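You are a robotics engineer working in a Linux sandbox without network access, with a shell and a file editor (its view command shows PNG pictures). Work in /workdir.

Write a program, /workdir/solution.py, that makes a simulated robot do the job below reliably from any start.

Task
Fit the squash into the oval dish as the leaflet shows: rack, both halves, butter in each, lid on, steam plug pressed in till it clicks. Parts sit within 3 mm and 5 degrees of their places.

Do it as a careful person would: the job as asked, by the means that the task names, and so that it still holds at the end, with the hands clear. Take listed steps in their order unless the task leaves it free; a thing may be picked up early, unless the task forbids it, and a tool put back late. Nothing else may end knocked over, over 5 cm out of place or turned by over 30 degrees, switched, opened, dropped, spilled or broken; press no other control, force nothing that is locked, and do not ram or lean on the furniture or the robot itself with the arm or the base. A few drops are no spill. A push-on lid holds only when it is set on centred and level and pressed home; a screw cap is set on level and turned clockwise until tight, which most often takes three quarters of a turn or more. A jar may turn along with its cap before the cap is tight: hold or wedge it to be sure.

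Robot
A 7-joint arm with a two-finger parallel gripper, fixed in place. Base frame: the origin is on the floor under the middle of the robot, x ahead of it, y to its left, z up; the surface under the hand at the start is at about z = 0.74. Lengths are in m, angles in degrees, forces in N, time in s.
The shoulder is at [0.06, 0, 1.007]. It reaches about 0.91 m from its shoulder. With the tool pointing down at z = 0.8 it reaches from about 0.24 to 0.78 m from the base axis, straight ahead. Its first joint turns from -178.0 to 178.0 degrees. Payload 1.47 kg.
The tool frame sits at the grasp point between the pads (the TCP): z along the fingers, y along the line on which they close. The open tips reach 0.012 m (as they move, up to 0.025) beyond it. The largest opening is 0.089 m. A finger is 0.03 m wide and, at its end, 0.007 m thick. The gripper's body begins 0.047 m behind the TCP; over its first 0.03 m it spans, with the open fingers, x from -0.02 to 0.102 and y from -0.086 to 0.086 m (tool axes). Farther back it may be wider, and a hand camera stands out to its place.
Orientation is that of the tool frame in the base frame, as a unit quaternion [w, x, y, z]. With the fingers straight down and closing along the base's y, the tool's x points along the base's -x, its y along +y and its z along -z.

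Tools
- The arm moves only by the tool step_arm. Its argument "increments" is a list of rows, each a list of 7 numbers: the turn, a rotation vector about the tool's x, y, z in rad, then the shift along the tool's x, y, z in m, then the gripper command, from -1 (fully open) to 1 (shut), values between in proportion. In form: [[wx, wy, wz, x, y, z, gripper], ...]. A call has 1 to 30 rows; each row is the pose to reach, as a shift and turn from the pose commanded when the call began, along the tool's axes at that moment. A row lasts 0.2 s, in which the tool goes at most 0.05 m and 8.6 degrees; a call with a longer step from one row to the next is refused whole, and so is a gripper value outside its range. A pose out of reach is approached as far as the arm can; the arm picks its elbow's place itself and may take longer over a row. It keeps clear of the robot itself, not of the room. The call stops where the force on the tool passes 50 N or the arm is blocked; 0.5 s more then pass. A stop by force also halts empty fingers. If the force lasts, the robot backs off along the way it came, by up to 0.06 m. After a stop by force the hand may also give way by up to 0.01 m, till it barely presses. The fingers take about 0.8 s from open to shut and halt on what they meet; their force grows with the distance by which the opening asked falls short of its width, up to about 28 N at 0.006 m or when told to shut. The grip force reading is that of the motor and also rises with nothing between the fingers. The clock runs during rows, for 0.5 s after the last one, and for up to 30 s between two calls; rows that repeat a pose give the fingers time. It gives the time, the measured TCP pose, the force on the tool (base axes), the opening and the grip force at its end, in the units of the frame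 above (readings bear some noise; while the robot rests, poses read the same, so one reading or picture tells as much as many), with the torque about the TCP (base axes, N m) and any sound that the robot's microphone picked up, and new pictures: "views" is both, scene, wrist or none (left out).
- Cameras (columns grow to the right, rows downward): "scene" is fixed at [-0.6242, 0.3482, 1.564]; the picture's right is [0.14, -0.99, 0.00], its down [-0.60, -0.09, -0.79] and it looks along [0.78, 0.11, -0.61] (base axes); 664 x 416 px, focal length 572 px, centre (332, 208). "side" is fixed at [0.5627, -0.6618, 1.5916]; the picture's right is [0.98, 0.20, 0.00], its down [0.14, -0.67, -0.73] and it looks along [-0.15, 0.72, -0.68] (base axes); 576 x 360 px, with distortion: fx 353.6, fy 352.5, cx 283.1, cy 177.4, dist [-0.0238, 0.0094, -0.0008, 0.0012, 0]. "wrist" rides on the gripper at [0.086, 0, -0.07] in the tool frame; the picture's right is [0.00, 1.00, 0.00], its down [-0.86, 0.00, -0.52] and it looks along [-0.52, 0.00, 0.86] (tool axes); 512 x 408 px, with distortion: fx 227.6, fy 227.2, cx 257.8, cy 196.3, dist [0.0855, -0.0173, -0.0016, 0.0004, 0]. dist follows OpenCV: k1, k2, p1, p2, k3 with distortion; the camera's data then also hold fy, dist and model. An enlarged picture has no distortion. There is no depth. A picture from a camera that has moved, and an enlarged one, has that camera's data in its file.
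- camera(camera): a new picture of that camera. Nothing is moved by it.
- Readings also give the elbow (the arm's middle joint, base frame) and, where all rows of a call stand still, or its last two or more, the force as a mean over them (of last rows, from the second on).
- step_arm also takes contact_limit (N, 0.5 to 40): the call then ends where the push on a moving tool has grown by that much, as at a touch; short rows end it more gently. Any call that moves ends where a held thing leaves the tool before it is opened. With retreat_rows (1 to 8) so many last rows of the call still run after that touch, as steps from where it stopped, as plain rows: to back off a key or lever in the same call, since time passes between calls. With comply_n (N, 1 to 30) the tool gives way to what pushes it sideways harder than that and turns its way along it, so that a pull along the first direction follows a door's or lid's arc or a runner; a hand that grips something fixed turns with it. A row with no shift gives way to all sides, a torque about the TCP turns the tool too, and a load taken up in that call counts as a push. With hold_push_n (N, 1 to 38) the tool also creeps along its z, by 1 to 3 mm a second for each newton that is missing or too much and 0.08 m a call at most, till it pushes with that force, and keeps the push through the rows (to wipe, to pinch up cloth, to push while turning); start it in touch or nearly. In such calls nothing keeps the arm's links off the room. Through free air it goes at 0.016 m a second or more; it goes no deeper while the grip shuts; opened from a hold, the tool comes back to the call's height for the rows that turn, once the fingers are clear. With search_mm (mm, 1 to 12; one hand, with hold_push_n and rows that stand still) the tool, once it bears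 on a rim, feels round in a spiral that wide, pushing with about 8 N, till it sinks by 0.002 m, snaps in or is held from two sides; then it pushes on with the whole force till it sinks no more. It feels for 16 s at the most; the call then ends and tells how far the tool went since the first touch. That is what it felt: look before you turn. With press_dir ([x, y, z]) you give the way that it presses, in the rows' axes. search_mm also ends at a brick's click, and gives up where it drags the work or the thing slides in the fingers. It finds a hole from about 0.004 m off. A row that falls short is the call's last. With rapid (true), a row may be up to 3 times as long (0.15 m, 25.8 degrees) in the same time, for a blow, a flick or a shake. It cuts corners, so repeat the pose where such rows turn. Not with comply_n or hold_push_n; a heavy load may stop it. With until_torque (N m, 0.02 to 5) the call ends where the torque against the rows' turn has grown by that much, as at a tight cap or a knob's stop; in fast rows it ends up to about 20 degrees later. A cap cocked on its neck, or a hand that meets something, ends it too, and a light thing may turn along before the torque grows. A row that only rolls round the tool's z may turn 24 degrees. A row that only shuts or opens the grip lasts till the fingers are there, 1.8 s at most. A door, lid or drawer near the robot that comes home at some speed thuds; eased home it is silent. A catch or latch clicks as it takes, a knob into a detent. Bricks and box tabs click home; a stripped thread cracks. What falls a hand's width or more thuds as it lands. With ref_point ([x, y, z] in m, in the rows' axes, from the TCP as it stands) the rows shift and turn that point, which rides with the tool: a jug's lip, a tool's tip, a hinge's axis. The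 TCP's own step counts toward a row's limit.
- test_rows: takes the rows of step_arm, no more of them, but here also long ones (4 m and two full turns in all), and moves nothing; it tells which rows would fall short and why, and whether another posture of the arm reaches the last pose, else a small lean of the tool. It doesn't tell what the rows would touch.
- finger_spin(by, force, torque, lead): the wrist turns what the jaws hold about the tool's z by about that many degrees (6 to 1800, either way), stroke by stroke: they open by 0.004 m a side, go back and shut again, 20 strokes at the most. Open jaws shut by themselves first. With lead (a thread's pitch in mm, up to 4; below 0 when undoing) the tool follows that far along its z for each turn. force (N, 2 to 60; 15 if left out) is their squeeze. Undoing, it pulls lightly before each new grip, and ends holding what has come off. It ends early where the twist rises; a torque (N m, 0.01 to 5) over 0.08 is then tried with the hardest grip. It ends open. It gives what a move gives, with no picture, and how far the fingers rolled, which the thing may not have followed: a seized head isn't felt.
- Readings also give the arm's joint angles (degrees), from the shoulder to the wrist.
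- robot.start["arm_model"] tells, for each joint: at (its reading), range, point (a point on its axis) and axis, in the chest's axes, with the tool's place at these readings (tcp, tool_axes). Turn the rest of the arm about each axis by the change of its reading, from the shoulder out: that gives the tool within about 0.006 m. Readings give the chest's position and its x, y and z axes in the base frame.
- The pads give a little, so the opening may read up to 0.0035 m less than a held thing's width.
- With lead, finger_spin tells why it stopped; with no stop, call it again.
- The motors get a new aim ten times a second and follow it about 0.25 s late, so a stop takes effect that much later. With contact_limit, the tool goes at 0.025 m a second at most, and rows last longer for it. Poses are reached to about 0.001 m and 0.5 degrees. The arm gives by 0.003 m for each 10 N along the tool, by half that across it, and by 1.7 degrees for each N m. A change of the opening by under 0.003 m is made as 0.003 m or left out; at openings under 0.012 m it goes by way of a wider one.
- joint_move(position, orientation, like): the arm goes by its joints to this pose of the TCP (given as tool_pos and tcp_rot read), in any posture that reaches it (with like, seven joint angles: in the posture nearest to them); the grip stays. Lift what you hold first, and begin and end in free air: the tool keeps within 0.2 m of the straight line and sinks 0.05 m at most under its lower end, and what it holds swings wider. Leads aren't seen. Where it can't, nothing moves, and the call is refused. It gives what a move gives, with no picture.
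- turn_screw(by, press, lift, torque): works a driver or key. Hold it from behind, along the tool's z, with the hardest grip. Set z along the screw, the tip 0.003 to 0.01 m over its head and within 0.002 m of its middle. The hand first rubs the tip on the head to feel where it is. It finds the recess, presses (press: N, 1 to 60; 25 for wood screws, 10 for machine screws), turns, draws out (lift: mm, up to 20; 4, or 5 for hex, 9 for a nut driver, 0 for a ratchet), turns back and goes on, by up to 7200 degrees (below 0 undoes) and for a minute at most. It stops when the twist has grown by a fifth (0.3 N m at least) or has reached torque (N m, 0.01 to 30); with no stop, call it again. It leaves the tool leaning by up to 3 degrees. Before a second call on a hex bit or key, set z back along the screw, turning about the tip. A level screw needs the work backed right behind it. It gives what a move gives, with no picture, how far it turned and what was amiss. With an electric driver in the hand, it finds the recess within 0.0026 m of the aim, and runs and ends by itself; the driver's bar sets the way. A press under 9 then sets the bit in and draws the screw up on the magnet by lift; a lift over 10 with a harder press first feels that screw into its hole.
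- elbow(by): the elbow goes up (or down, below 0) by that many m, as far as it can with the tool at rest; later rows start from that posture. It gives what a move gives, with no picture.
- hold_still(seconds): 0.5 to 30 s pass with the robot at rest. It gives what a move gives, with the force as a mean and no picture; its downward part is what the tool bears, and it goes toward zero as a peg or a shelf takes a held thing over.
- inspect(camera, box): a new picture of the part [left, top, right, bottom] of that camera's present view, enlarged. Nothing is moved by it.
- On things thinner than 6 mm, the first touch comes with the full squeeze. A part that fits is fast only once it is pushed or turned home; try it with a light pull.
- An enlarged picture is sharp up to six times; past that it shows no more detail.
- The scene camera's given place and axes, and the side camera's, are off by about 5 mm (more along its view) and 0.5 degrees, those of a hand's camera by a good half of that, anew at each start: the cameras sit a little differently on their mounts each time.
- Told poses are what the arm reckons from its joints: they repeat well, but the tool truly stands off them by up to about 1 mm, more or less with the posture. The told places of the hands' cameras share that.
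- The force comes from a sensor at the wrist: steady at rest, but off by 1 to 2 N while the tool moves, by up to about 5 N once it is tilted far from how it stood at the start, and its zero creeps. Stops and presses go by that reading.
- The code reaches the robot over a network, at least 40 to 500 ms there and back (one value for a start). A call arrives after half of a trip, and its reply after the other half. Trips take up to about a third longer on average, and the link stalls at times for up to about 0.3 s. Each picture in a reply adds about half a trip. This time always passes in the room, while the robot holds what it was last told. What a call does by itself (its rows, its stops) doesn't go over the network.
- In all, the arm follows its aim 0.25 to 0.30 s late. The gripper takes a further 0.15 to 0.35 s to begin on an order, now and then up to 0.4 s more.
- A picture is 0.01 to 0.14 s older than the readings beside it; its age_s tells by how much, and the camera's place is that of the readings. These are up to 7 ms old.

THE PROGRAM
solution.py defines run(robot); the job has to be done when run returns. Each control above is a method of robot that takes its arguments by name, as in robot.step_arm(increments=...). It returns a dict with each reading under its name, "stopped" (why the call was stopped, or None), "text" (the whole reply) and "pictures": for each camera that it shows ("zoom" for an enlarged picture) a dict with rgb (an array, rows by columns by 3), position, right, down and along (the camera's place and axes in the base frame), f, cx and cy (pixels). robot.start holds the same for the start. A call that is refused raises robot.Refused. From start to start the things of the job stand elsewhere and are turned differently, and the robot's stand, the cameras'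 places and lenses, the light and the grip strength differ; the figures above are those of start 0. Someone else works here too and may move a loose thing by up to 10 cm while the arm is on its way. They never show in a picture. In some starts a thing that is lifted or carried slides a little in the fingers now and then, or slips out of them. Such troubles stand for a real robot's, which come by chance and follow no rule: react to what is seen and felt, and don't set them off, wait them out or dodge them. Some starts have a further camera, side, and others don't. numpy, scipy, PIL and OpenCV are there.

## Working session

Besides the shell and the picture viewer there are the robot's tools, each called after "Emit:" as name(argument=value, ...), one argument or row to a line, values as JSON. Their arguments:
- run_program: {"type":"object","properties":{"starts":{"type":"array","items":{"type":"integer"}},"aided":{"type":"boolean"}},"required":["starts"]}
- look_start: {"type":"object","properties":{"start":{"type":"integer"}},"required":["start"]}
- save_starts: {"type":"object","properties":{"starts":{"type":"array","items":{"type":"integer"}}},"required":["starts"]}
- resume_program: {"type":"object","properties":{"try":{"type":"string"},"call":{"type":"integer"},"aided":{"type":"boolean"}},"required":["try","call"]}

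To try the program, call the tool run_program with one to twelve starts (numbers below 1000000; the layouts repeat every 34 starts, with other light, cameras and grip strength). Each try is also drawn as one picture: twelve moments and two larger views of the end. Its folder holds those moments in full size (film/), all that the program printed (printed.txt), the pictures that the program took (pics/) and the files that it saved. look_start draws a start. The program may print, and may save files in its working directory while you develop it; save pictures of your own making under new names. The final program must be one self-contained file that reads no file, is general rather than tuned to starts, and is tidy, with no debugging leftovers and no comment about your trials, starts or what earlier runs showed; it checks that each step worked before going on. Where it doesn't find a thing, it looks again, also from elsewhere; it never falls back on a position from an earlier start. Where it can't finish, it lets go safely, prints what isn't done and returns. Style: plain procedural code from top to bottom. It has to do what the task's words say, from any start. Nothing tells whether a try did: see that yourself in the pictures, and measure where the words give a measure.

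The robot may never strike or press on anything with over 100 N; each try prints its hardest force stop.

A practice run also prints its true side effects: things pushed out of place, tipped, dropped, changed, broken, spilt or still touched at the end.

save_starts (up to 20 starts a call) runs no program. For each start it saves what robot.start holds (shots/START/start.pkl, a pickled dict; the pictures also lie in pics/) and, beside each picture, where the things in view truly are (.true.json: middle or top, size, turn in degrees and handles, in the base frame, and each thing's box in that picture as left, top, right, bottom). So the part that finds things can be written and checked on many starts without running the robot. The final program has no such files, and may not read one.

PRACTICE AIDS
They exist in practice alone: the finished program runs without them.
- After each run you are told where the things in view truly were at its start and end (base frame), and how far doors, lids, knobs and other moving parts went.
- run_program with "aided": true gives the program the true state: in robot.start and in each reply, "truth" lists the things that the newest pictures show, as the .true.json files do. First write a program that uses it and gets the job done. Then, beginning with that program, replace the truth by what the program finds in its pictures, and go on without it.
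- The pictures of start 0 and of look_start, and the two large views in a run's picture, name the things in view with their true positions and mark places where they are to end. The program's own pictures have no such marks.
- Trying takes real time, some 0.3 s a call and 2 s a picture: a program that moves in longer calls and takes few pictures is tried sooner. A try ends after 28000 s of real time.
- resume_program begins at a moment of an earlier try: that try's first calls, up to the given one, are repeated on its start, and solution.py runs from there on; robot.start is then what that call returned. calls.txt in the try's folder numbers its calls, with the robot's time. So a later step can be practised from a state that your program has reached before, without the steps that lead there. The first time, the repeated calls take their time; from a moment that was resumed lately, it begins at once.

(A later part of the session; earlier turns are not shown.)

```bash
cd /workdir && cat src/s4_job.py; cat src/x_log.py; cat build.sh
```

```text
# ---------------------------------------------------------------- ways to hold the parts

def grip(gaps, point, depth, heading, pitch, roll=0, cost=0.0):
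    """A way to hold a part: the finger tips reach depth beyond the point (both in mm).

    The gaps (mm) are those on the way in, asked for when gripping, expected then and to let go.
    """
    wide, shut, width, loose = np.array(gaps) / 1000
    tool = (shift(*np.array(point) / 1000) @ pointing_down(heading) @ turn(y=pitch) @ turn(x=roll)
            @ shift(z=depth / 1000 - tip_reach(width)))
    return dict(tool=tool, wide=wide, shut=shut, width=width, loose=loose, cost=cost)


# The rack is held by its fin, a half by its wall, the lid by its knob, and butter only lightly.
# The plug is taken across its head as it lies, so the hand is nearly level when it goes in.
GRIPS = {
    "rack": [grip(gaps, (0, 0, 45), 15, heading + flip, pitch, cost=cost + abs(pitch) / 15)
             for gaps, heading, cost in (((36, 0, 8, 26), 90, 0), ((56, 0, 29, 46), 0, 4))
             for flip in (0, 180) for pitch in range(-45, 46, 15)],
    "half": [grip((40, 8, 18, 30), (0, 40 * side, 42), 8, 0, pitch, -10 * side, abs(pitch) / 8)
             for side in (-1, 1) for pitch in (0, 20)],
    "butter": [grip((40, 24.5, 27, 32), (0, 0, 10.5), 0, 0, 0)],
    "lid": [grip((60, 0, 39, 56), (0, 0, 54.5), 10, heading, pitch, cost=pitch / 14)
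            for heading in range(0, 360, 15) for pitch in (0, 14, 28, 42)],
    "plug": [grip((32, 0, 22, 34), (0, 0, 11), 6.5, 180, 82)],
}
# These serve to lay the plug down anew, and to stand up butter that lies on its side.
TURNING_GRIPS = {
    "butter": [grip((40, 24.5, 27, 40), (0, 0, 3), -4, 0, pitch) for pitch in (-45, 45)],
    "plug": [grip((30, 0, 22, 34), (0, 0, 6.5 + lean / 4), depth, 0, side * (90 + lean),
                  cost=abs(lean) / 15) for side in (-1, 1)
             for lean, depth in ((0, 7), (-20, 4), (20, 4), (-40, -1), (40, -1))]
    + [grip((35, 0, 27, 38), (aside, 0, 1.5), 6, 0, 0, roll, cost=2)
       for aside in (-8, 8) for roll in (-90, 90)]
    + [grip((32, 0, 22, 34), (0, 0, -3), 8, 0, pitch, cost=3) for pitch in (-135, 135)],
}


def easiest(job, name, pose, way, gap, points):
    """The least awkward of the tool poses that hold the part in this way, with its cost."""
    spins = range(0, 360, 15 if part(name)["round"] else 180)
    tools = [squared(name, pose) @ turn(z=spin) @ way["tool"] for spin in spins]
    return min(((awkwardness(job, tool, gap, points), tool) for tool in tools),
               key=lambda option: option[0])


def plan_move(job, name, start, goal, grips):
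    """The best grip that takes the part from start to goal, with both tool poses; or None."""
    points = obstacles(job, but=name)
    least, plan = np.inf, None
    for way in sorted(grips, key=lambda other: other["cost"]):
        if way["cost"] >= least:
            break
        take_cost, take = easiest(job, name, start, way, way["wide"], points)
        if way["cost"] + take_cost >= least:
            continue
        put_cost, put = easiest(job, name, goal, way, way["loose"], points)
        if way["cost"] + take_cost + put_cost < least:
            least = way["cost"] + take_cost + put_cost
            plan = dict(way, take=take, put=put, goal=goal)
    return plan


# ---------------------------------------------------------------- taking and putting

def take(job, name, plan, overview):
    """Grip the part, checking on the way down that it is still there; True once it is held."""
    pose, tool = job["places"][name], plan["take"]
    job["opening"] = plan["wide"]
    if not travel(job, tool):
        return False
    for height in (0.035, 0):
        arrived = slide(job, shift(z=height) @ tool, limit=4)
        seen, share = measure(job, [overview, look_at(job, name, pose)], name, pose, 0.003)
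        if not arrived or share < FITS or distance(seen, pose) > 0.012:
            return False
        pose, tool = seen, seen @ between(pose, tool)
    if distance(tool, job["tool"]) > 0.0012 and not slide(job, tool, 0.002, 4):
        return False
    set_opening(job, plan["shut"])
    seen, share = fit([look_at(job, name, pose)], name, pose, 0.002, GRIPPED)
    if abs(job["gap"] - plan["width"]) > 0.004 or share < FITS:
        set_opening(job, plan["wide"])
        return False
    job["places"][name] = seen
    job.update({"held": name, "in hand": between(job["tool"], seen), "grip": plan})
    return True


def check_hold(job):
    """Measure the part in the hand, since it may slide; False where it has slipped out."""
    name, tool = job["held"], job["tool"]
    expected = tool @ job["in hand"]
    if job["gap"] > job["grip"]["width"] - 0.005:
        view = look_at(job, name, expected)
        pivot = tool @ shift(z=0.015)
        for slides in ([[0, 0, 0]], lattice([-0.005, 0, 0.005], [0, 0.005, 0.01], [-10, 0, 10])):
            starts = [pivot @ shift(x, 0, z) @ turn(y=swung) @ between(pivot, expected)
                      for x, z, swung in slides]
            seen, share = max((fit([view], name, start, 0.0025, HELD, pivot) for start in starts),
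                              key=lambda result: result[1] - 10 * distance(result[0], expected))
            if share > 0.8:
                break
        if share > FITS:
            if distance(seen, expected) > 0.0015 or angle(seen, expected) > 2:
                job["in hand"] = between(tool, seen)
            return True
    let_go(job)
    return False


def let_go(job):
    job["places"][job["held"]] = job["tool"] @ job["in hand"]
    job["held"] = None
    set_opening(job, job["grip"]["loose"])
    rise(job)


def tool_for(job, goal):
    """The tool pose that brings the held part to the goal."""
    planned = job["grip"]["put"] @ job["in hand"]
    return likest(job["held"], goal, planned) @ np.linalg.inv(job["in hand"])


def carry(job, goal):
    """Bring the held part over the goal; False where it is lost or doesn't get there."""
    if not rise(job) and not check_hold(job):
        return False
    if not check_hold(job):
        return False
    arrived = travel(job, tool_for(job, goal))
    return check_hold(job) and arrived


def set_down(job, goal):
    """Lower the held part to the goal; False where it is lost or meets something too early."""
    arrived = slide(job, shift(z=0.012) @ tool_for(job, goal), limit=4)
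    if not check_hold(job) or not arrived:
        return False
    tool = tool_for(job, goal)
    if distance(shift(z=0.012) @ tool, job["tool"]) > 0.0015:
        slide(job, shift(z=0.012) @ tool, 0.002, 4)
    for _ in range(2):
        slide(job, shift(z=-0.001) @ tool, 0.001, 2.5)
        if job["tool"][2, 3] < tool[2, 3] + 0.0025:
            return True
    return False


def target_stayed(job):
    """Whether what the held part goes into still shows at its place."""
    name = "lid" if job["held"] == "plug" else "dish"
    pose = job["places"][name]
    view = look_at(job, name, pose)
    hide(view, apply(job["tool"] @ job["in hand"], np.vstack(part(job["held"])["hulls"])))
    seen, share = fit([view], name, pose, 0.003, RESTING)
    return share > 0.35 and distance(seen, pose) < 0.004


def move_part(job, name, plan, overview):
    """Take the part to the plan's goal; where that is blocked or gone, put it back."""
    goal = plan["goal"]
    if not take(job, name, plan, overview):
        return False
    arrived = (carry(job, goal) and (not in_dish(job, goal) or target_stayed(job))
               and set_down(job, goal))
    if job["held"] and not arrived:
        put_back(job)
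    if job["held"]:
        let_go(job)
    return arrived


def put_back(job):
    job["grip"]["put"] = job["grip"]["take"]
    origin = job["places"][job["held"]]
    if carry(job, origin):
        set_down(job, origin)


def plan_detour(job, name, goal):
    """A place on the table from which the part can go to the goal, and a plan to lay it there."""
    pose, rest = job["places"][name], part(name)["rests"][0]
    spots = job["free spots"] + ([] if in_dish(job, pose) else [pose[:3, 3]])
    for drop in (0, 0.007):
        for spot in spots:
            for side in (0, 50, -50):
                ready = shift(*spot[:2], TABLE) @ turn(z=bearing(spot) + 180 + side) @ rest
                if plan_move(job, name, ready, goal, GRIPS[kind(name)]):
                    plan = plan_move(job, name, pose, shift(z=drop) @ ready,
                                     TURNING_GRIPS.get(kind(name), GRIPS[kind(name)]))
                    if plan:
                        return plan
    return None


# ---------------------------------------------------------------- the job

def check_dish(job):
    """Measure the dish anew; what is in it has gone along with it."""
    places = job["places"]
    last = places["dish"]
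    inside = {name: between(last, pose) for name, pose in places.items()
              if name in PLACES and in_dish(job, pose)}
    if locate(job, "dish") is None:
        return False
    places["dish"] = likest("dish", places["dish"], last)
    places.update({name: places["dish"] @ pose for name, pose in inside.items()})
    return True


def in_place(job, name, tolerance):
    pose = job["places"][name]
    goal = likest(name, place_for(job, name), pose)
    return distance(pose, goal) < tolerance and angle(pose, goal) < 3.5


def fit_part(job, name, tolerance):
    """Bring the part to its place and see it there; False where that can't be done."""
    placings = 0
    for attempt in range(ATTEMPTS + 1):
        if attempt and name != "plug" and not (name == "lid" and placings) and not check_dish(job):
            return False
        overview = locate(job, name)
        if overview is None:
            return False
        if in_place(job, name, tolerance if placings < 2 else FAIR):
            return True
        if attempt == ATTEMPTS:
            return False
        pose = job["places"][name]
        goal = shift(z=PLUG_DROP * (name == "plug")) @ place_for(job, name)
        plan = plan_move(job, name, pose, goal, GRIPS[kind(name)])
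        if plan is None:
            plan = plan_detour(job, name, goal)
            if plan is None:
                return False
            move_part(job, name, plan, overview)
        elif move_part(job, name, plan, overview):
            placings += 1
            job["places"][name] = likest(name, place_for(job, name), job["places"][name])
            if kind(name) in ("rack", "half", "lid") and not in_dish(job, pose):
                job["free spots"].insert(0, pose[:3, 3])


def press_plug(job):
    """Press on the plug's head with shut fingers; True once it has clicked.

    The hand gives way to side forces, so that the lid isn't pushed along.
    """
    way = grip((0, 0, 0, 0), (0, 0, 15), 0, 0, 0)
    _, tool = easiest(job, "plug", job["places"]["plug"], way, 0, obstacles(job, but="plug"))
    job["opening"] = 0
    if not travel(job, tool) or not slide(job, shift(z=0.008) @ tool):
        return False
    job["heard"], unloaded, pressed = "", job["force"], np.zeros(3)
    slide(job, shift(z=-0.002) @ tool, 0.001, 3)
    for _ in range(24):
        push = job["force"] - unloaded
        if clicked(job) or push[2] > 42:
            break
        step = np.append(np.clip(0.0005 * push[:2], -0.002, 0.002), -0.002)
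        pressed += step
        if not follow(job, [shift(*step) @ job["tool"]] * 3):
            break
    follow(job, line(job["tool"], shift(*-pressed) @ job["tool"], 0.005))
    rise(job)
    return clicked(job)


def clicked(job):
    return "snap" in job["heard"] or "click" in job["heard"]


def assemble(job):
    """Do the steps in their order; gives what went wrong, or None."""
    take_posture(job)
    survey(job, ["dish", "rack", "half 1", "half 2", "leaflet",
                 "butter 1", "butter 2", "lid", "plug", "stand"])
    for name in ("dish", "rack"):
        if name not in job["places"]:
            return f"the {name} was not found"
    if not calibrate(job):
        return "the hand camera could not be checked on the rack"
    if not check_dish(job):
        return "the dish was not found"
    for name in PLACES:
        if name == "lid":
            for earlier in job["done"][1:]:
                if not fit_part(job, earlier, FAIR):
                    job["done"].remove(earlier)
                    return f"{earlier} has left its place"
        if not fit_part(job, name, FAIR if name in ("lid", "plug") else CLOSE):
            return f"{name} could not be brought to its place"
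        job["done"].append(name)
    for _ in range(3):
        has_clicked = press_plug(job)
        if locate(job, "plug") is None or not in_place(job, "plug", 2 * FAIR):
            return "the plug has left its place"
        if has_clicked:
            job["done"].append("click")
            return None
    return "the plug did not click"


def run(robot):
    pictures = robot.start["pictures"]
    scene = camera_pose(pictures["scene"])
    table_middle = scene[:3, 3] + scene[:3, 2] * (TABLE - scene[2, 3]) / scene[2, 2]
    job = {"robot": robot, "model": robot.start["arm_model"], "ahead": bearing(table_middle),
           "lens": pictures["wrist"], "correction": shift(), "opening": WIDE_OPEN, "heard": "",
           "places": {}, "free spots": [], "held": None, "done": []}
    take_readings(job, robot.start)
    job["camera"] = between(job["tool"], camera_pose(pictures["wrist"]))
    try:
        trouble = assemble(job)
    except robot.Refused as refusal:
        trouble = f"a call was refused: {refusal}"
    if job["held"]:
        slide(job, shift(z=TABLE - job["tool"][2, 3]) @ job["tool"], 0.002, 3)
        let_go(job)
    follow(job, line(job["tool"], shift(z=0.05) @ raised(job, job["tool"]), 0.02))
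    if trouble:
        undone = [step for step in [*PLACES, "click"] if step not in job["done"]]
        print(f"Not done: {', '.join(undone)} ({trouble}).")
    else:
        print("Done: rack, halves, butter and lid are in place, and the plug has clicked.")


# ================= dev-only logging (not part of the final program)
import pickle as _pk, time as _tm, traceback as _tb, sys as _sys
_LOG = dict(pics=[], fits=[], calls=[]); _S = dict(t=0, truth=None, depth=0)
_NAMES={'rack':('steaming rack',.03),'half':('small squash half',.025),'butter':('herb butter round',.009),'lid':('domed lid',.0303),'plug':('steam plug',.0015),'dish':('oval dish',.037),'stand':('plug stand',.007)}
np.set_printoptions(suppress=True, precision=1, linewidth=200)
def _err(name, T):
    n, h = _NAMES[kind(name)]; c = apply(T, [0, 0, h])
    o = '%s tilt %.1f' % (c * 1e3, tilt(T))
    ts = [t for t in _S['truth'] or [] if t['name'] == n]
    if ts:
        t = min(ts, key=lambda t: np.linalg.norm(t['centre'] - c))
        o += ' ERR %s ttilt %s' % ((c - t['centre']) * 1e3, t['tilt'])
        if not part(name)['round']: o += ' dyaw %.1f' % (wrap(2 * (np.degrees(np.arctan2(T[1, 0], T[0, 0])) - t['yaw'])) / 2)
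    return o
def _say(*a): print('%6.1f' % _S['t'], ' ' * _S['depth'], *a)
class _Proxy:
    def __init__(s, r): s._r = r; s.start = r.start; s.Refused = r.Refused
    def __getattr__(s, n):
        def f(**k):
            r = getattr(s._r, n)(**k); _S['t'] = r.get('t', _S['t'])
            _LOG['calls'].append((n, {a: b for a, b in r.items() if a not in ('pictures', 'text')}))
            if r.get('pictures'):
                _S['truth'] = r.get('truth'); j = _S['job']
                for p in r['pictures'].values():
                    p['id'] = len(_LOG['pics']) + 1
                    _LOG['pics'].append(dict(pic=dict(p, rgb=cv2.imencode('.png', np.asarray(p['rgb']))[1]), T=j['tool'], gap=j['gap'], truth=r.get('truth'), corr=j['correction'], held=j['held'], places=dict(j['places']), call=len(_LOG['calls'])))
            if r.get('stopped') or r.get('heard'): _say('call', len(_LOG['calls']), 'STOP', (r.get('stopped') or '')[:90], 'heard', r.get('heard'), 'F', r.get('force'), r.get('tool_pos'))
            return r
        return f
def _trace(fn, show):
    g = globals()[fn]
    def w(*a, **k):
        if a and isinstance(a[0], dict) and 'robot' in a[0]: _S['job'] = a[0]
        _S['depth'] += 1
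        try: r = g(*a, **k)
        finally: _S['depth'] -= 1
        o = show(r, *a, **k)
        if o is not None: _say(fn, o)
        return r
    globals()[fn] = w
def _fit(r, views, name, start, span, doubt=None, pivot=None, up=2):
    who = _sys._getframe(up).f_code.co_name
    if who in ('locate', 'take', 'target_stayed', 'notice'):
        _LOG['fits'].append(dict(who=who, ids=[v.get('id') for v in views], name=name, start=start, pose=r[0], share=r[1], doubt=doubt))
        return '%s %s pics %s share %.2f %s' % (who, name, [v.get('id') for v in views], r[1], _err(name, r[0]))
def _tl(T): return '%s lean %.0f roll %.0f' % (T[:3, 3] * 1e3, 180 - tilt(T), lean_and_roll(T)[1])
def _last(): return next(c for n, c in reversed(_LOG['calls']) if 'joint angles' in c)
_trace('take_readings', lambda r, *a: None)
_trace('fit', _fit); _trace('measure', lambda r, j, *a: _fit(r, *a, up=3))
_trace('fit_glass', lambda r, v, p, s: 'contrast %.1f %s' % (r[1], _err('lid', r[0])))
_trace('fit_mount', lambda r, s, k: 'corr %s %s miss %.2f holes %s %s' % (r[0][:3, 3] * 1e3, turn_vector(r[0]) * 10, r[2], [len(x[1]) for x in s], _err('rack', r[1])))
_trace('fit_leaflet', lambda r, *a: '%s yaw %.0f' % (apply(r, [0, .0965, 0]) * 1e3, turn_vector(r)[2]) + str([(t['centre'], t['yaw']) for p in _LOG['pics'] for t in p['truth'] or [] if 'leaflet' in t['name']][:1]))
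_trace('follow', lambda r, j, p, **k: None if r or _last().get('stopped') else 'FELL SHORT %s of %s %s' % (_tl(j['tool']), _tl(p[-1]), _last()['joint angles']))
_trace('plan_move', lambda r, j, n, *a: '%s ' % n + ('NONE' if r is None else 'take %s put %s w %.0f' % (_tl(r['take']), _tl(r['put']), r['width'] * 1e3)))
_trace('take', lambda r, j, n, *a: '%s %s gap %s grip %s call %d %s' % (n, r, j['gap'], _last()['grasp_force'], len(_LOG['calls']), _last()['joint angles']))
_trace('check_hold', lambda r, j, *a: '%s pic %d gap %s ' % (r, len(_LOG['pics']), j['gap']) + (_err(j['held'], j['tool'] @ j['in hand']) + ' inhand %s' % (j['in hand'][:3, 3] * 1e3) if j['held'] else 'LOST'))
_trace('set_down', lambda r, j, g: '%s ' % r + ('off %s F %s %s' % ((j['tool'] - tool_for(j, g))[:3, 3] * 1e3, j['force'], _last()['joint angles']) if j['held'] else ''))
_trace('in_place', lambda r, j, n, t: '%s %s off %s' % (n, r, (j['places'][n] - place_for(j, n))[:3, 3] * 1e3))
_trace('press_plug', lambda r, j: '%s %s' % (r, [c['force'] for n, c in _LOG['calls'][-26:] if 'force' in c and c['force'][2] > 3]))
for _n in ('survey', 'calibrate', 'fit_part', 'put_back', 'target_stayed', 'move_part'):
    _trace(_n, lambda r, j, *a: '%s -> %s' % (a[0] if a else '', r))
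_trace('go_to_see', lambda r, j, *a, **k: None if r else 'FAILED %s' % (a,))
_run = run
def run(robot):
    t = _tm.time(), _tm.process_time()
    try: _run(_Proxy(robot))
    except Exception: print(_tb.format_exc())
    print('real %.0f s cpu %.0f s calls %d pics %d' % (_tm.time() - t[0], _tm.process_time() - t[1], len(_LOG['calls']), len(_LOG['pics'])))
    print('\n' * 3000)
    _pk.dump(_LOG, open('log.pkl', 'wb'))
#!/bin/sh
# ./build.sh dev -> with logging;  ./build.sh -> final
cd /workdir; cat src/s1_shapes.py src/s2_vision.py src/s3_motion.py src/s4_job.py > solution.py
cp solution.py dev/sol.py
[ "$1" = dev ] && cat src/x_log.py >> solution.py
python3 -c "import ast;ast.parse(open('solution.py').read())"; wc -l solution.py
```

```bash
cd /workdir && cat dev/ed.py dev/bad.sh dev/lg.py dev/plan.py dev/truecal.py; ls runs
```

```text
import glob
def rep(old,new,cnt=1):
    hits=[f for f in sorted(glob.glob('/workdir/src/s[1-4]*.py'))+['/workdir/src/x_log.py'] if old in open(f).read()]
    assert len(hits)==1,(hits,old)
    s=open(hits[0]).read(); assert s.count(old)==cnt,(s.count(old),old)
    open(hits[0],'w').write(s.replace(old,new))
def fn(name,new):
    hits=[f for f in sorted(glob.glob('/workdir/src/s[1-4]*.py')) if '\ndef %s('%name in open(f).read()]
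    assert len(hits)==1,name
    s=open(hits[0]).read(); a=s.index('\ndef %s('%name)+1; b=s.find('\n\n\n',a)
    s=s[:a]+(new.strip('\n')+(s[b:] if b>0 else '\n') if new else s[b+3:])
    open(hits[0],'w').write(s)
#!/bin/sh
# show only the unusual lines of runs
for r in "$@"; do echo "== $r"; grep -E 'share 0\.[0-5]|LOST|FELL|FAILED|-> False|take .* False|set_down False|put_back|NONE|Traceback|Error|^Not|^Done|^real|press_plug|in_place .*False off \[ *-?[0-9]\.[0-9]? +-?[0-9]\.|contrast [01]\.' runs/$r/printed.txt | cut -c1-${W:-150} | awk '{k=$2$3$4$5; if(k!=p) print; p=k}' | head -${N:-14}; done
import sys,time; sys.path.insert(0,'/workdir')
from dev.plan import *
from dev.mont import mont
np.set_printoptions(suppress=True,precision=1,linewidth=200)
_c={}
def LOG(r):
    if r not in _c: _c[r]=pickle.load(open(glob.glob('/workdir/runs/%s/log.pkl'%r)[0],'rb'))
    return _c[r]
def E(r,i): return LOG(r)['pics'][i-1]
def V(r,i):
    l=E(r,i); v=make_view(dict(l['pic'],rgb=cv2.imdecode(l['pic']['rgb'],1)),l['corr']); hide_hand(v,l['T'],l['gap']); return v
def terr(l,name,T):
    n,h=NAMES[kind(name)]; c=apply(T,[0,0,h]); ts=[t for t in l['truth'] or [] if t['name']==n]
    if not ts: return None,None
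    t=min(ts,key=lambda t:np.linalg.norm(t['centre']-c)); return (c-t['centre'])*1e3,t
def draw(v,name,T,label='',span=.002,size=300,also=None):
    e=match_edges(v,coloured(v,part(name)['colour']+part(name).get('shine',[])),name,T,span); px=project(v,apply(T,outline(v,name,T)[0]))[0]
    c=(px.min(0)+px.max(0))/2; k=size/(1.35*np.ptp(px,axis=0).max()); M=np.array([[k,0,size/2-k*c[0]],[0,k,size/2-k*c[1]]])
    im=cv2.warpAffine(np.uint8(255*v['rgb'][...,::-1].clip(0,1)**.7),M,(size,size),flags=cv2.INTER_CUBIC); h=cv2.warpAffine(v['hidden'],M,(size,size))>.5
    cv2.drawContours(im,cv2.findContours(np.uint8(h),1,1)[0],-1,(255,0,255),1)
    f=lambda p:tuple(np.int32(np.round(M@np.r_[p,1])).tolist())
    for p in px: cv2.circle(im,f(p),1,(255,255,0),-1)
    for p,o in zip(e['pixels'],e['worth']>e['worth'].max(initial=0)*.9): cv2.circle(im,f(p),1,(0,255,0) if o else (0,0,255),-1)
    cv2.putText(im,label,(3,14),0,.45,(0,255,255),1); return im
if __name__=='__main__':
    cols,w=int(sys.argv[1]),int(sys.argv[2]); ims=[]
    for a in sys.argv[3:]:
        if '_' in a: r=a; continue
        im=cv2.imdecode(E(r,int(a))['pic']['rgb'],1)[...,::-1].copy(); cv2.putText(im,r+' '+a,(3,20),0,.7,(0,255,255),2); ims.append(im)
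    cv2.imwrite('/tmp/m1.png',mont(ims,cols,w,int(w*408/512)))
import sys,time; sys.path.insert(0,'/workdir')
from dev.common import *
from dev.sol import *
NAMES={'rack':('steaming rack',.03),'half':('small squash half',.025),'butter':('herb butter round',.009),'lid':('domed lid',.0303),'plug':('steam plug',.0015),'dish':('oval dish',.037),'stand':('plug stand',.007)}
def tpose(k,t): return shift(*t['centre'])@turn(z=t['yaw'])@(turn(y=-90) if t['tilt']>45 else shift())@shift(z=-NAMES[k][1])
def mk(s):
    d,th=load(s); P={}
    for k,(n,h) in NAMES.items():
        for i,t in enumerate([t for t in th if t['name']==n]): P[k+(' %d'%(i+1) if k in('half','butter') else '')]=tpose(k,t)
    for t in th:
        if 'leaflet' in t['name']: P['leaflet']=shift(*t['centre'][:2],TABLE)@turn(z=t['yaw'])@shift(y=-.0965)
    return dict(model=d['arm_model'],places=P,held=None,gap=.089,opening=.089,**{'free spots':[]})
if __name__=='__main__':
  for s in range(int(sys.argv[1]),int(sys.argv[2])):
    job=mk(s); o='%2d'%s; t0=time.time()
    for n in PLACES:
        g=shift(z=PLUG_DROP*(n=='plug'))@place_for(job,n); p=plan_move(job,n,job['places'][n],g,GRIPS[kind(n)])
        f=lambda T:'%.0f/%.0f'%(180-tilt(T),lean_and_roll(T)[1])
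        o+=' | %s '%n[0]+('NONE' if p is None else f(p['take'])+' '+f(p['put'])+('E' if n=='rack' and p['width']>.02 else ''))
        if p is None:
            p=plan_detour(job,n,g); o+=' DETOUR '+('NONE' if p is None else f(p['take'])+' '+f(p['put'])+' w%.0f room %.0f'%(p['width']*1e3,1e3*clearance(p['take'],p['wide'],obstacles(job,n))))
        elif n=='plug': o+=str(np.round(arm_joints(job['model'],p['put'])).astype(int))
        if n[0]=='h': job['free spots'].append(job['places'][n][:3,3])
        job['places'][n]=place_for(job,n)
    print(o,'%.0fs'%(time.time()-t0),flush=True)
from dev.lg import *
def truecal(r):
    L=LOG(r); M=[]
    for f in L['fits']:
        if f['who'] in('locate','take') and f['share']>.8:
            i=f['ids'][-1]; l=E(r,i); e,t=terr(l,f['name'],f['pose'])
            if e is None or abs(e).max()>6 or t['tilt'] not in(0,90): continue
            v=V(r,i); n=f['name']; P=fit([v],n,f['pose'],.002,LOOSE if kind(n) in('rack','dish') else RESTING)[0]
            ed=match_edges(v,coloured(v,part(n)['colour']),n,P,.001); e,t=terr(l,n,P)
            P=shift(*-e/1e3)@P
            if t['tilt']==0: P=tipped_like(shift(*t['centre'])@shift(z=-NAMES[kind(n)][1]),P)
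            M.append((ed,P))
    def res(k):
        C=nudged(shift(),k*[.001,.001,.001,.1,.1,.1]); return np.concatenate([edge_misses(dict(ed,view=dict(ed['view'],pose=camera_pose(ed['view'])@C)),P)*1e3 for ed,P in M])
    s=least_squares(res,np.zeros(6),loss='soft_l1'); return s.x,s.fun.std(),len(M)
if __name__=='__main__':
    for r in sys.argv[1:]: print(r,*truecal(r))
003_start6
004_start4
005_start4
006_start4
007_start9
008_start4
009_start4
009_start5
010_start0
010_start11
010_start4
010_start5
```

```bash
cd /workdir && grep -v '^$' runs/010_start0/printed.txt | cut -c1-190 | head -150
```

```text
  17.4   measure notice dish pics [2] share 1.00 [339.6 324.  780.7] tilt 1.5 ERR [1.6 1.  3.7] ttilt 0 dyaw -0.6
  17.4   measure notice rack pics [3] share 1.00 [694.8 -68.4 774.1] tilt 0.4 ERR [2.8 0.6 4.1] ttilt 0 dyaw 1.0
  17.4   measure notice half 1 pics [3] share 1.00 [530.7 170.4 765. ] tilt 0.0 ERR [0.7 0.4 0. ] ttilt 0
  17.4   measure notice half 2 pics [3] share 1.00 [530.7 170.4 765. ] tilt 0.0 ERR [0.7 0.4 0. ] ttilt 0
  17.4   measure notice half 2 pics [3] share 1.00 [530.7 170.4 765. ] tilt 0.0 ERR [0.7 0.4 0. ] ttilt 0
  17.4   measure notice half 2 pics [3] share 0.99 [442.9  56.3 765. ] tilt 0.0 ERR [-0.1 -1.7  0. ] ttilt 0
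  17.4   fit_leaflet [613.7 425.3 740. ] yaw -35[([0.62, 0.424, 0.873], -35.0)]
  17.4   measure notice butter 1 pics [1] share 1.00 [175.  449.3 749. ] tilt 0.0 ERR [ 3.  -1.7 -4. ] ttilt 0
  17.4   measure notice butter 2 pics [1] share 1.00 [175.  449.3 749. ] tilt 0.0 ERR [ 3.  -1.7 -4. ] ttilt 0
  17.4   measure notice butter 2 pics [1] share 0.99 [140.7 412.9 753. ] tilt 0.0 ERR [ 1.7 -1.1  0. ] ttilt 0
  17.4   fit_glass contrast 5.5 [ 94.3 670.  766.6] tilt 0.3 ERR [-0.7  2.  -3.4] ttilt 0 dyaw 1.5
  17.4   fit_glass contrast 1.9 [127.7 332.3 844.9] tilt 1.7 ERR [  32.7 -335.7   74.9] ttilt 0 dyaw -67.5
  17.4   fit_glass contrast 5.9 [ 95.4 666.2 772.1] tilt 0.9 ERR [ 0.4 -1.8  2.1] ttilt 0 dyaw 2.0
  17.4   fit_glass contrast 3.7 [147.8 631.9 837.6] tilt 1.7 ERR [ 52.8 -36.1  67.6] ttilt 0 dyaw 1.0
  17.4   measure notice lid pics [1] share 1.00 [ 94.4 669.  770.3] tilt 0.0 ERR [-0.6  1.   0.3] ttilt 0 dyaw 1.5
  17.4   measure notice plug pics [1] share 0.88 [204.7 311.7 869.3] tilt 1.1 ERR [-33.3 100.7 118.3] ttilt 90
  17.4   measure notice stand pics [2] share 0.90 [237.9 504.  747. ] tilt 0.0
  17.4  survey ['dish', 'rack', 'half 1', 'half 2', 'leaflet', 'butter 1', 'butter 2', 'lid', 'plug', 'stand'] -> True
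  27.1   measure notice rack pics [4] share 1.00 [691.7 -65.4 773.6] tilt 0.5 ERR [-0.3  3.6  3.6] ttilt 0 dyaw 0.6
  33.1   measure notice rack pics [5] share 1.00 [691.7 -68.3 774.5] tilt 0.3 ERR [-0.3  0.7  4.5] ttilt 0 dyaw 0.3
  39.1   measure notice rack pics [6] share 1.00 [693.2 -70.  773.9] tilt 0.3 ERR [ 1.2 -1.   3.9] ttilt 0 dyaw 0.4
  43.5   measure notice rack pics [7] share 1.00 [694.7 -67.4 773.7] tilt 0.5 ERR [2.7 1.6 3.7] ttilt 0 dyaw 0.5
  43.5   fit_mount corr [ 1.9 -0.9  3.9] [-2.5 -3.2  5.7] miss 0.11 holes [31, 28, 32, 29] [692.3 -68.2 770. ] tilt 0.0 ERR [0.3 0.8 0. ] ttilt 0 dyaw -0.1
  43.5  calibrate  -> True
  50.1  measure locate dish pics [8] share 1.00 [337.8 323.2 776.9] tilt 0.0 ERR [-0.2  0.2 -0.1] ttilt 0 dyaw -0.5
  56.2   measure locate rack pics [9] share 1.00 [692.2 -68.2 770.1] tilt 0.0 ERR [0.2 0.8 0.1] ttilt 0 dyaw -0.1
  56.2   in_place rack False off [ 354.3 -391.4   -5.8]
  56.2   plan_move rack take [692.2 -68.2 794.7] lean 0 roll 69 put [337.8 323.2 800.6] lean 0 roll 0 w 8
  68.6     measure take rack pics [9, 10] share 1.00 [692.2 -68.  770.1] tilt 0.0 ERR [0.2 1.  0.1] ttilt 0 dyaw -0.2
  72.2     measure take rack pics [9, 11] share 0.97 [692.2 -68.1 770.1] tilt 0.0 ERR [0.2 0.9 0.1] ttilt 0 dyaw -0.2
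  75.2     fit take rack pics [12] share 1.00 [692.2 -67.8 770.2] tilt 0.2 ERR [0.2 1.2 0.2] ttilt 0 dyaw -0.7
  75.2    take rack True gap 0.0079 grip 27.5 call 28 [7.2, 44.8, -18.0, 83.2, 15.7, 54.4, -77.7]
  80.0    check_hold True pic 13 gap 0.0079 [692.5 -68.3 929.2] tilt 0.3 ERR [0.5 0.7 0.2] ttilt 0 dyaw -0.7 inhand [ 0.1  0.2 54.3]
  86.3    check_hold True pic 14 gap 0.0079 [337.1 323.4 929.9] tilt 0.2 ERR [ 0.1  0.4 -0.1] ttilt 0 dyaw -0.2 inhand [ 0.1  0.2 54.3]
  86.3     fit target_stayed dish pics [15] share 0.90 [339.5 322.5 776.9] tilt 0.0 ERR [ 1.5 -0.5 -0.1] ttilt 0 dyaw -1.0
  86.3    target_stayed  -> True
  95.8     check_hold True pic 16 gap 0.0079 [338.5 322.6 788.2] tilt 0.4 ERR [0.5 0.6 0.2] ttilt 1 dyaw -0.2 inhand [ 0.1  0.2 54.3]
 100.4      call 37 STOP stopped in row 14: the force on the tool changed by as much as was asked; the commanded po heard None F [-0.5, -0.1, 0.3] [0.3379, 0.3234, 0.8004]
 100.4    set_down True off [0.5 0.3 0.2] F [-0.5 -0.1  0.3] [41.3, 8.6, 7.9, 137.8, -2.1, 33.5, 1.2]
 105.8   move_part rack -> True
 110.5   measure locate dish pics [17] share 1.00 [338.3 323.2 776.9] tilt 0.0 ERR [ 0.3  0.2 -0.1] ttilt 0 dyaw -0.5
 113.0   measure locate rack pics [18] share 0.98 [337.8 323.3 776. ] tilt 0.0 ERR [-0.2  0.3  0. ] ttilt 0 dyaw -0.6
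 113.0   in_place rack True off [-0.5  0.1  0.1]
 113.0  fit_part rack -> True
 116.8   measure locate half 1 pics [19] share 0.96 [530.8 170.8 765. ] tilt 0.0 ERR [0.8 0.8 0. ] ttilt 0
 116.8   in_place half 1 False off [ 239.7 -192.6  -17.9]
 116.8   plan_move half 1 take [552.2 133.6 798.7] lean 10 roll 15 put [291.1 320.5 816.6] lean 10 roll -54 w 18
 125.6     measure take half 1 pics [19, 20] share 0.80 [530.7 170.9 765. ] tilt 0.0 ERR [0.7 0.9 0. ] ttilt 0
 129.0     measure take half 1 pics [19, 21] share 0.69 [531.  170.9 765. ] tilt 0.0 ERR [ 1.   0.9 -0. ] ttilt 0
 131.8     fit take half 1 pics [22] share 0.79 [531.2 171.2 765. ] tilt 0.1 ERR [ 0.2  1.2 -0. ] ttilt 0
 131.8    take half 1 True gap 0.0185 grip 26.5 call 53 [19.8, 23.6, -8.3, 115.2, 18.2, 46.1, -31.5]
 136.4    check_hold True pic 23 gap 0.0185 [532.6 170.2 923.7] tilt 0.7 ERR [1.6 0.2 0.7] ttilt 0 inhand [  2.  -30.7  65.2]
 139.3     call 56 STOP stopped in row 5: the held thing left the tool; the commanded pose is now the measured one heard thud F [-0.7, 0.1, -0.2] [0.4593, 0.2, 0.9582]
 142.9    check_hold False pic 23 gap 0.0299 LOST
 142.9   move_part half 1 -> False
 148.4   measure locate dish pics [24] share 1.00 [337.6 323.2 777. ] tilt 0.0 ERR [-0.4  0.2 -0. ] ttilt 0 dyaw -0.5
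 151.9   measure locate half 1 pics [25] share 0.00 [446.3 239.9 924.3] tilt 0.6 ERR [-54.7 100.9 159.3] ttilt 0
 151.9   measure notice half 1 pics [26] share 0.99 [500.7 138.7 765. ] tilt 0.0 ERR [-0.3 -0.3  0. ] ttilt 0
 156.3   measure locate half 1 pics [27] share 0.96 [502.  139.5 765. ] tilt 0.0 ERR [1.  0.5 0. ] ttilt 0
 156.3   in_place half 1 False off [ 211.6 -223.9  -17.9]
 156.3   plan_move half 1 take [532.3 109.1 798.7] lean 10 roll 32 put [290.4 320.5 816.6] lean 10 roll -54 w 18
 165.7     measure take half 1 pics [27, 28] share 0.93 [501.8 139.8 765.1] tilt 0.0 ERR [0.8 0.8 0.1] ttilt 0
 169.3     measure take half 1 pics [27, 29] share 0.80 [501.9 140.1 765. ] tilt 0.0 ERR [0.9 1.1 0. ] ttilt 0
 172.4     fit take half 1 pics [30] share 0.74 [502.7 140.5 765.1] tilt 0.3 ERR [ 0.7  1.5 -0.9] ttilt 1
 172.4    take half 1 True gap 0.0196 grip 27.7 call 73 [16.2, 21.0, -6.4, 118.7, 14.5, 47.0, -45.1]
 177.0    check_hold True pic 31 gap 0.0187 [503.4 139.8 920.7] tilt 1.6 ERR [ 1.4  0.8 -0.3] ttilt 2 inhand [  0.6 -30.8  67.8]
 182.7    check_hold True pic 32 gap 0.0187 [289.6 362.8 923.2] tilt 1.4 ERR [ 0.6  0.8 -1.8] ttilt 3 inhand [  1.1 -29.7  69.6]
 182.7     fit target_stayed dish pics [33] share 1.00 [337.6 323.2 776.9] tilt 0.0 ERR [-0.4  0.2 -0.1] ttilt 0 dyaw 0.0
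 182.7    target_stayed  -> True
 191.6     check_hold True pic 34 gap 0.0187 [290.5 363.7 795.1] tilt 0.3 ERR [ 0.5  0.7 -1.9] ttilt 2 inhand [  1.1 -29.7  69.6]
 196.4    set_down True off [ 0.5 -0.3 -0.1] F [-0.5  0.1 -1.4] [34.5, -3.7, 18.8, 151.9, 22.7, 23.1, 33.4]
 201.4   move_part half 1 -> True
 207.5   measure locate dish pics [35] share 1.00 [337.8 323.3 776.9] tilt 0.0 ERR [-0.2  0.3 -0.1] ttilt 0 dyaw -0.5
 210.1   measure locate half 1 pics [36] share 0.96 [290.3 362.2 783. ] tilt 0.0 ERR [0.3 0.2 0. ] ttilt 0
 210.1   in_place half 1 True off [-0.3 -1.3  0.1]
 210.1  fit_part half 1 -> True
 214.7   measure locate half 2 pics [37] share 0.96 [443.2  58.2 765. ] tilt 0.0 ERR [0.2 0.2 0. ] ttilt 0
 214.7   in_place half 2 False off [  58.3 -224.8  -17.9]
 214.7   plan_move half 2 take [412.9  88.6 798.7] lean 10 roll 31 put [384.9 325.9 816.6] lean 10 roll -45 w 18
 224.3     measure take half 2 pics [37, 38] share 0.93 [443.3  58.3 765. ] tilt 0.0 ERR [0.3 0.3 0. ] ttilt 0
 227.7     measure take half 2 pics [37, 39] share 0.90 [443.2  58.4 765. ] tilt 0.0 ERR [0.2 0.4 0. ] ttilt 0
 230.7     fit take half 2 pics [40] share 0.93 [443.9  58.  765.1] tilt 0.2 ERR [0.9 1.  0.1] ttilt 0
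 230.7    take half 2 True gap 0.0191 grip 27.6 call 99 [13.3, -3.1, 2.7, 154.5, -20.5, 24.7, -10.4]
 235.3    check_hold True pic 41 gap 0.0191 [444.5  58.2 923.9] tilt 0.2 ERR [ 0.5  0.2 -0.1] ttilt 1 inhand [ 0.3 32.3 66.1]
 239.2    check_hold True pic 42 gap 0.0191 [383.5 282.3 923.1] tilt 0.4 ERR [0.5 0.3 0.1] ttilt 1 inhand [ 0.3 32.3 66.1]
 239.2     fit target_stayed dish pics [43] share 1.00 [338.3 324.3 776.9] tilt 0.0 ERR [ 0.3  1.3 -0.1] ttilt 0 dyaw -0.1
 239.2    target_stayed  -> True
 248.3     check_hold True pic 44 gap 0.0191 [385.5 283.3 794.8] tilt 0.4 ERR [ 0.5  0.3 -0.2] ttilt 1 inhand [ 0.3 32.3 66.1]
 253.1      call 108 STOP stopped in row 15: the force on the tool changed by as much as was asked; the commanded po heard None F [-0.1, 0.0, -2.1] [0.3833, 0.3264, 0.8185]
 253.1    set_down True off [-0.6  0.1  1.1] F [-0.1  0.  -2.1] [25.6, 16.7, 23.4, 122.6, -18.1, 50.6, 61.4]
 258.2   move_part half 2 -> True
 264.6   measure locate dish pics [45] share 1.00 [337.8 323.1 776.9] tilt 0.0 ERR [-0.2  0.1 -0.1] ttilt 0 dyaw -0.5
 267.2   measure locate half 2 pics [46] share 0.98 [384.1 284.1 783. ] tilt 0.0 ERR [0.1 0.1 0. ] ttilt 0
 267.2   in_place half 2 True off [-0.9  1.2  0.1]
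 267.2  fit_part half 2 -> True
 271.1   measure locate butter 1 pics [47] share 1.00 [172.3 451.2 753. ] tilt 0.0 ERR [0.3 0.2 0. ] ttilt 0
 271.1   in_place butter 1 False off [-118.2   88.5  -33.9]
 271.1   plan_move butter 1 take [172.3 451.2 779.2] lean 0 roll 14 put [290.5 362.7 813.1] lean 0 roll 32 w 27
 282.4     measure take butter 1 pics [47, 48] share 1.00 [172.2 451.3 752.9] tilt 0.0 ERR [ 0.2  0.3 -0.1] ttilt 0
 286.1     measure take butter 1 pics [47, 49] share 0.84 [172.2 451.2 753. ] tilt 0.0 ERR [ 0.2  0.2 -0. ] ttilt 0
 289.6     fit take butter 1 pics [50] share 0.96 [172.2 452.1 752.9] tilt 0.0 ERR [-0.8  1.1 -0.1] ttilt 0
 289.6    take butter 1 True gap 0.0264 grip 5.9 call 125 [52.9, 18.9, 22.8, 129.3, -13.0, 33.8, -4.9]
 293.9    check_hold True pic 51 gap 0.0264 [171.7 451.9 908.4] tilt 0.2 ERR [-0.3  0.9  0.4] ttilt 0 inhand [ 0.6 -0.1 35.1]
 297.1    check_hold True pic 52 gap 0.0264 [290.7 362.8 908.3] tilt 0.3 ERR [-0.3  0.8  0.3] ttilt 0 inhand [ 0.6 -0.1 35.1]
 297.1     fit target_stayed dish pics [53] share 1.00 [337.5 323.5 776.9] tilt 0.0 ERR [-0.5  0.5 -0.1] ttilt 0 dyaw -0.9
 297.1    target_stayed  -> True
 304.1     check_hold True pic 54 gap 0.0264 [290.5 362.3 796.9] tilt 12.5 ERR [-0.5  0.3 -2.1] ttilt 0 inhand [-2.2 -0.  36.2]
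 310.9      call 134 STOP stopped in row 15: the force on the tool changed by as much as was asked; the commanded po heard None F [-0.4, -0.2, -0.2] [0.2909, 0.357, 0.8148]
 310.9    set_down True off [ 0.4 -0.   1.1] F [-0.4 -0.2 -0.2] [37.0, 2.4, 19.0, 146.5, 17.0, 21.5, -49.7]
 315.9   move_part butter 1 -> True
 321.6   measure locate dish pics [55] share 1.00 [337.9 323.1 776.9] tilt 0.0 ERR [-0.1  0.1 -0.1] ttilt 0 dyaw -0.5
 324.1   measure locate butter 1 pics [56] share 0.60 [291.6 363.6 787. ] tilt 0.0 ERR [ 0.6  0.6 -0. ] ttilt 0
 324.1   in_place butter 1 True off [1.  0.9 0.1]
 324.1  fit_part butter 1 -> True
 327.3   measure locate butter 2 pics [57] share 1.00 [139.2 413.8 753. ] tilt 0.0 ERR [ 0.2 -0.2  0. ] ttilt 0
 327.3   in_place butter 2 False off [-245.4  130.3  -33.9]
 327.3   plan_move butter 2 take [139.2 413.8 779.2] lean 0 roll 41 put [384.6 283.5 813.1] lean 0 roll 49 w 27
 339.4     measure take butter 2 pics [57, 58] share 0.88 [139.  413.8 753. ] tilt 0.0 ERR [ 0.  -0.2 -0. ] ttilt 0
 342.9     measure take butter 2 pics [57, 59] share 0.70 [139.1 413.8 753. ] tilt 0.0 ERR [ 0.1 -0.2 -0. ] ttilt 0
 345.9     fit take butter 2 pics [60] share 0.87 [138.5 414.6 752.9] tilt 0.0 ERR [-0.5  0.6 -0.1] ttilt 0
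 345.9    take butter 2 True gap 0.0264 grip 5.8 call 151 [49.2, 12.6, 29.0, 138.8, -12.1, 30.7, -32.0]
 350.2    check_hold True pic 61 gap 0.0264 [139.2 414.6 907.9] tilt 0.1 ERR [ 0.2  0.6 -0.1] ttilt 0 inhand [ 0.9 -0.  36.2]
 354.9    check_hold True pic 62 gap 0.0264 [383.8 283.  908. ] tilt 0.1 ERR [-0.2  1.   0. ] ttilt 0 inhand [ 0.9 -0.  36.2]
 354.9     fit target_stayed dish pics [63] share 1.00 [338.1 323.8 776.9] tilt 0.0 ERR [ 0.1  0.8 -0.1] ttilt 0 dyaw -0.8
 354.9    target_stayed  -> True
 362.0     check_hold True pic 64 gap 0.0264 [385.6 283.1 798.4] tilt 0.4 ERR [-0.4  1.1 -0.6] ttilt 0 inhand [ 0.9 -0.  36.2]
 366.8    set_down True off [-0.8  0.4 -0.1] F [ 0.  -0.2 -0.1] [28.3, 7.4, 12.8, 136.4, -2.9, 36.5, -46.4]
 371.8   move_part butter 2 -> True
 377.7   measure locate dish pics [65] share 1.00 [337.9 323.2 776.9] tilt 0.0 ERR [-0.1  0.2 -0.1] ttilt 0 dyaw -0.5
 380.4   measure locate butter 2 pics [66] share 0.89 [384.5 283.7 787. ] tilt 0.0 ERR [ 0.5  0.7 -0. ] ttilt 0
 380.4   in_place butter 2 True off [-0.1  0.2  0.1]
 380.4  fit_part butter 2 -> True
 383.4   measure locate half 1 pics [67] share 0.96 [290.6 362.1 783. ] tilt 0.0 ERR [0.6 0.1 0. ] ttilt 0
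 383.4   in_place half 1 True off [-0.2 -1.4  0.1]
 383.4  fit_part half 1 -> True
 386.6   measure locate half 2 pics [68] share 0.97 [384.2 284.1 783. ] tilt 0.0 ERR [0.2 0.1 0. ] ttilt 0
 386.6   in_place half 2 True off [-0.8  1.2  0.1]
 386.6  fit_part half 2 -> True
 389.6   measure locate butter 1 pics [69] share 0.79 [291.9 364.3 779. ] tilt 0.1 ERR [ 0.9  1.3 -8. ] ttilt 0
 389.6   in_place butter 1 False off [ 1.2  1.5 -7.9]
 389.6   plan_move butter 1 NONE
 389.6   plan_move butter 1 take [443.2  58.2 775.2] lean 0 roll 6 put [290.7 362.7 813.1] lean 0 roll 32 w 27
 389.6   plan_move butter 1 NONE
 389.6   plan_move butter 1 take [443.2  58.2 775.2] lean 0 roll 6 put [290.7 362.7 813.1] lean 0 roll 32 w 27
 389.6   plan_move butter 1 NONE
 389.6   plan_move butter 1 take [443.2  58.2 775.2] lean 0 roll 6 put [290.7 362.7 813.1] lean 0 roll 32 w 27
 389.6   plan_move butter 1 NONE
 389.6   plan_move butter 1 take [502.  139.5 775.2] lean 0 roll -18 put [290.7 362.7 813.1] lean 0 roll 32 w 27
 389.6   plan_move butter 1 NONE
 389.6   plan_move butter 1 take [502.  139.5 775.2] lean 0 roll -18 put [290.7 362.7 813.1] lean 0 roll 32 w 27
```

```bash
cd /workdir && export OMP_NUM_THREADS=1 && python3 -m dev.lg 3 512 010_start0 1 2 3 54 56 69
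```

```text
(no output)
```

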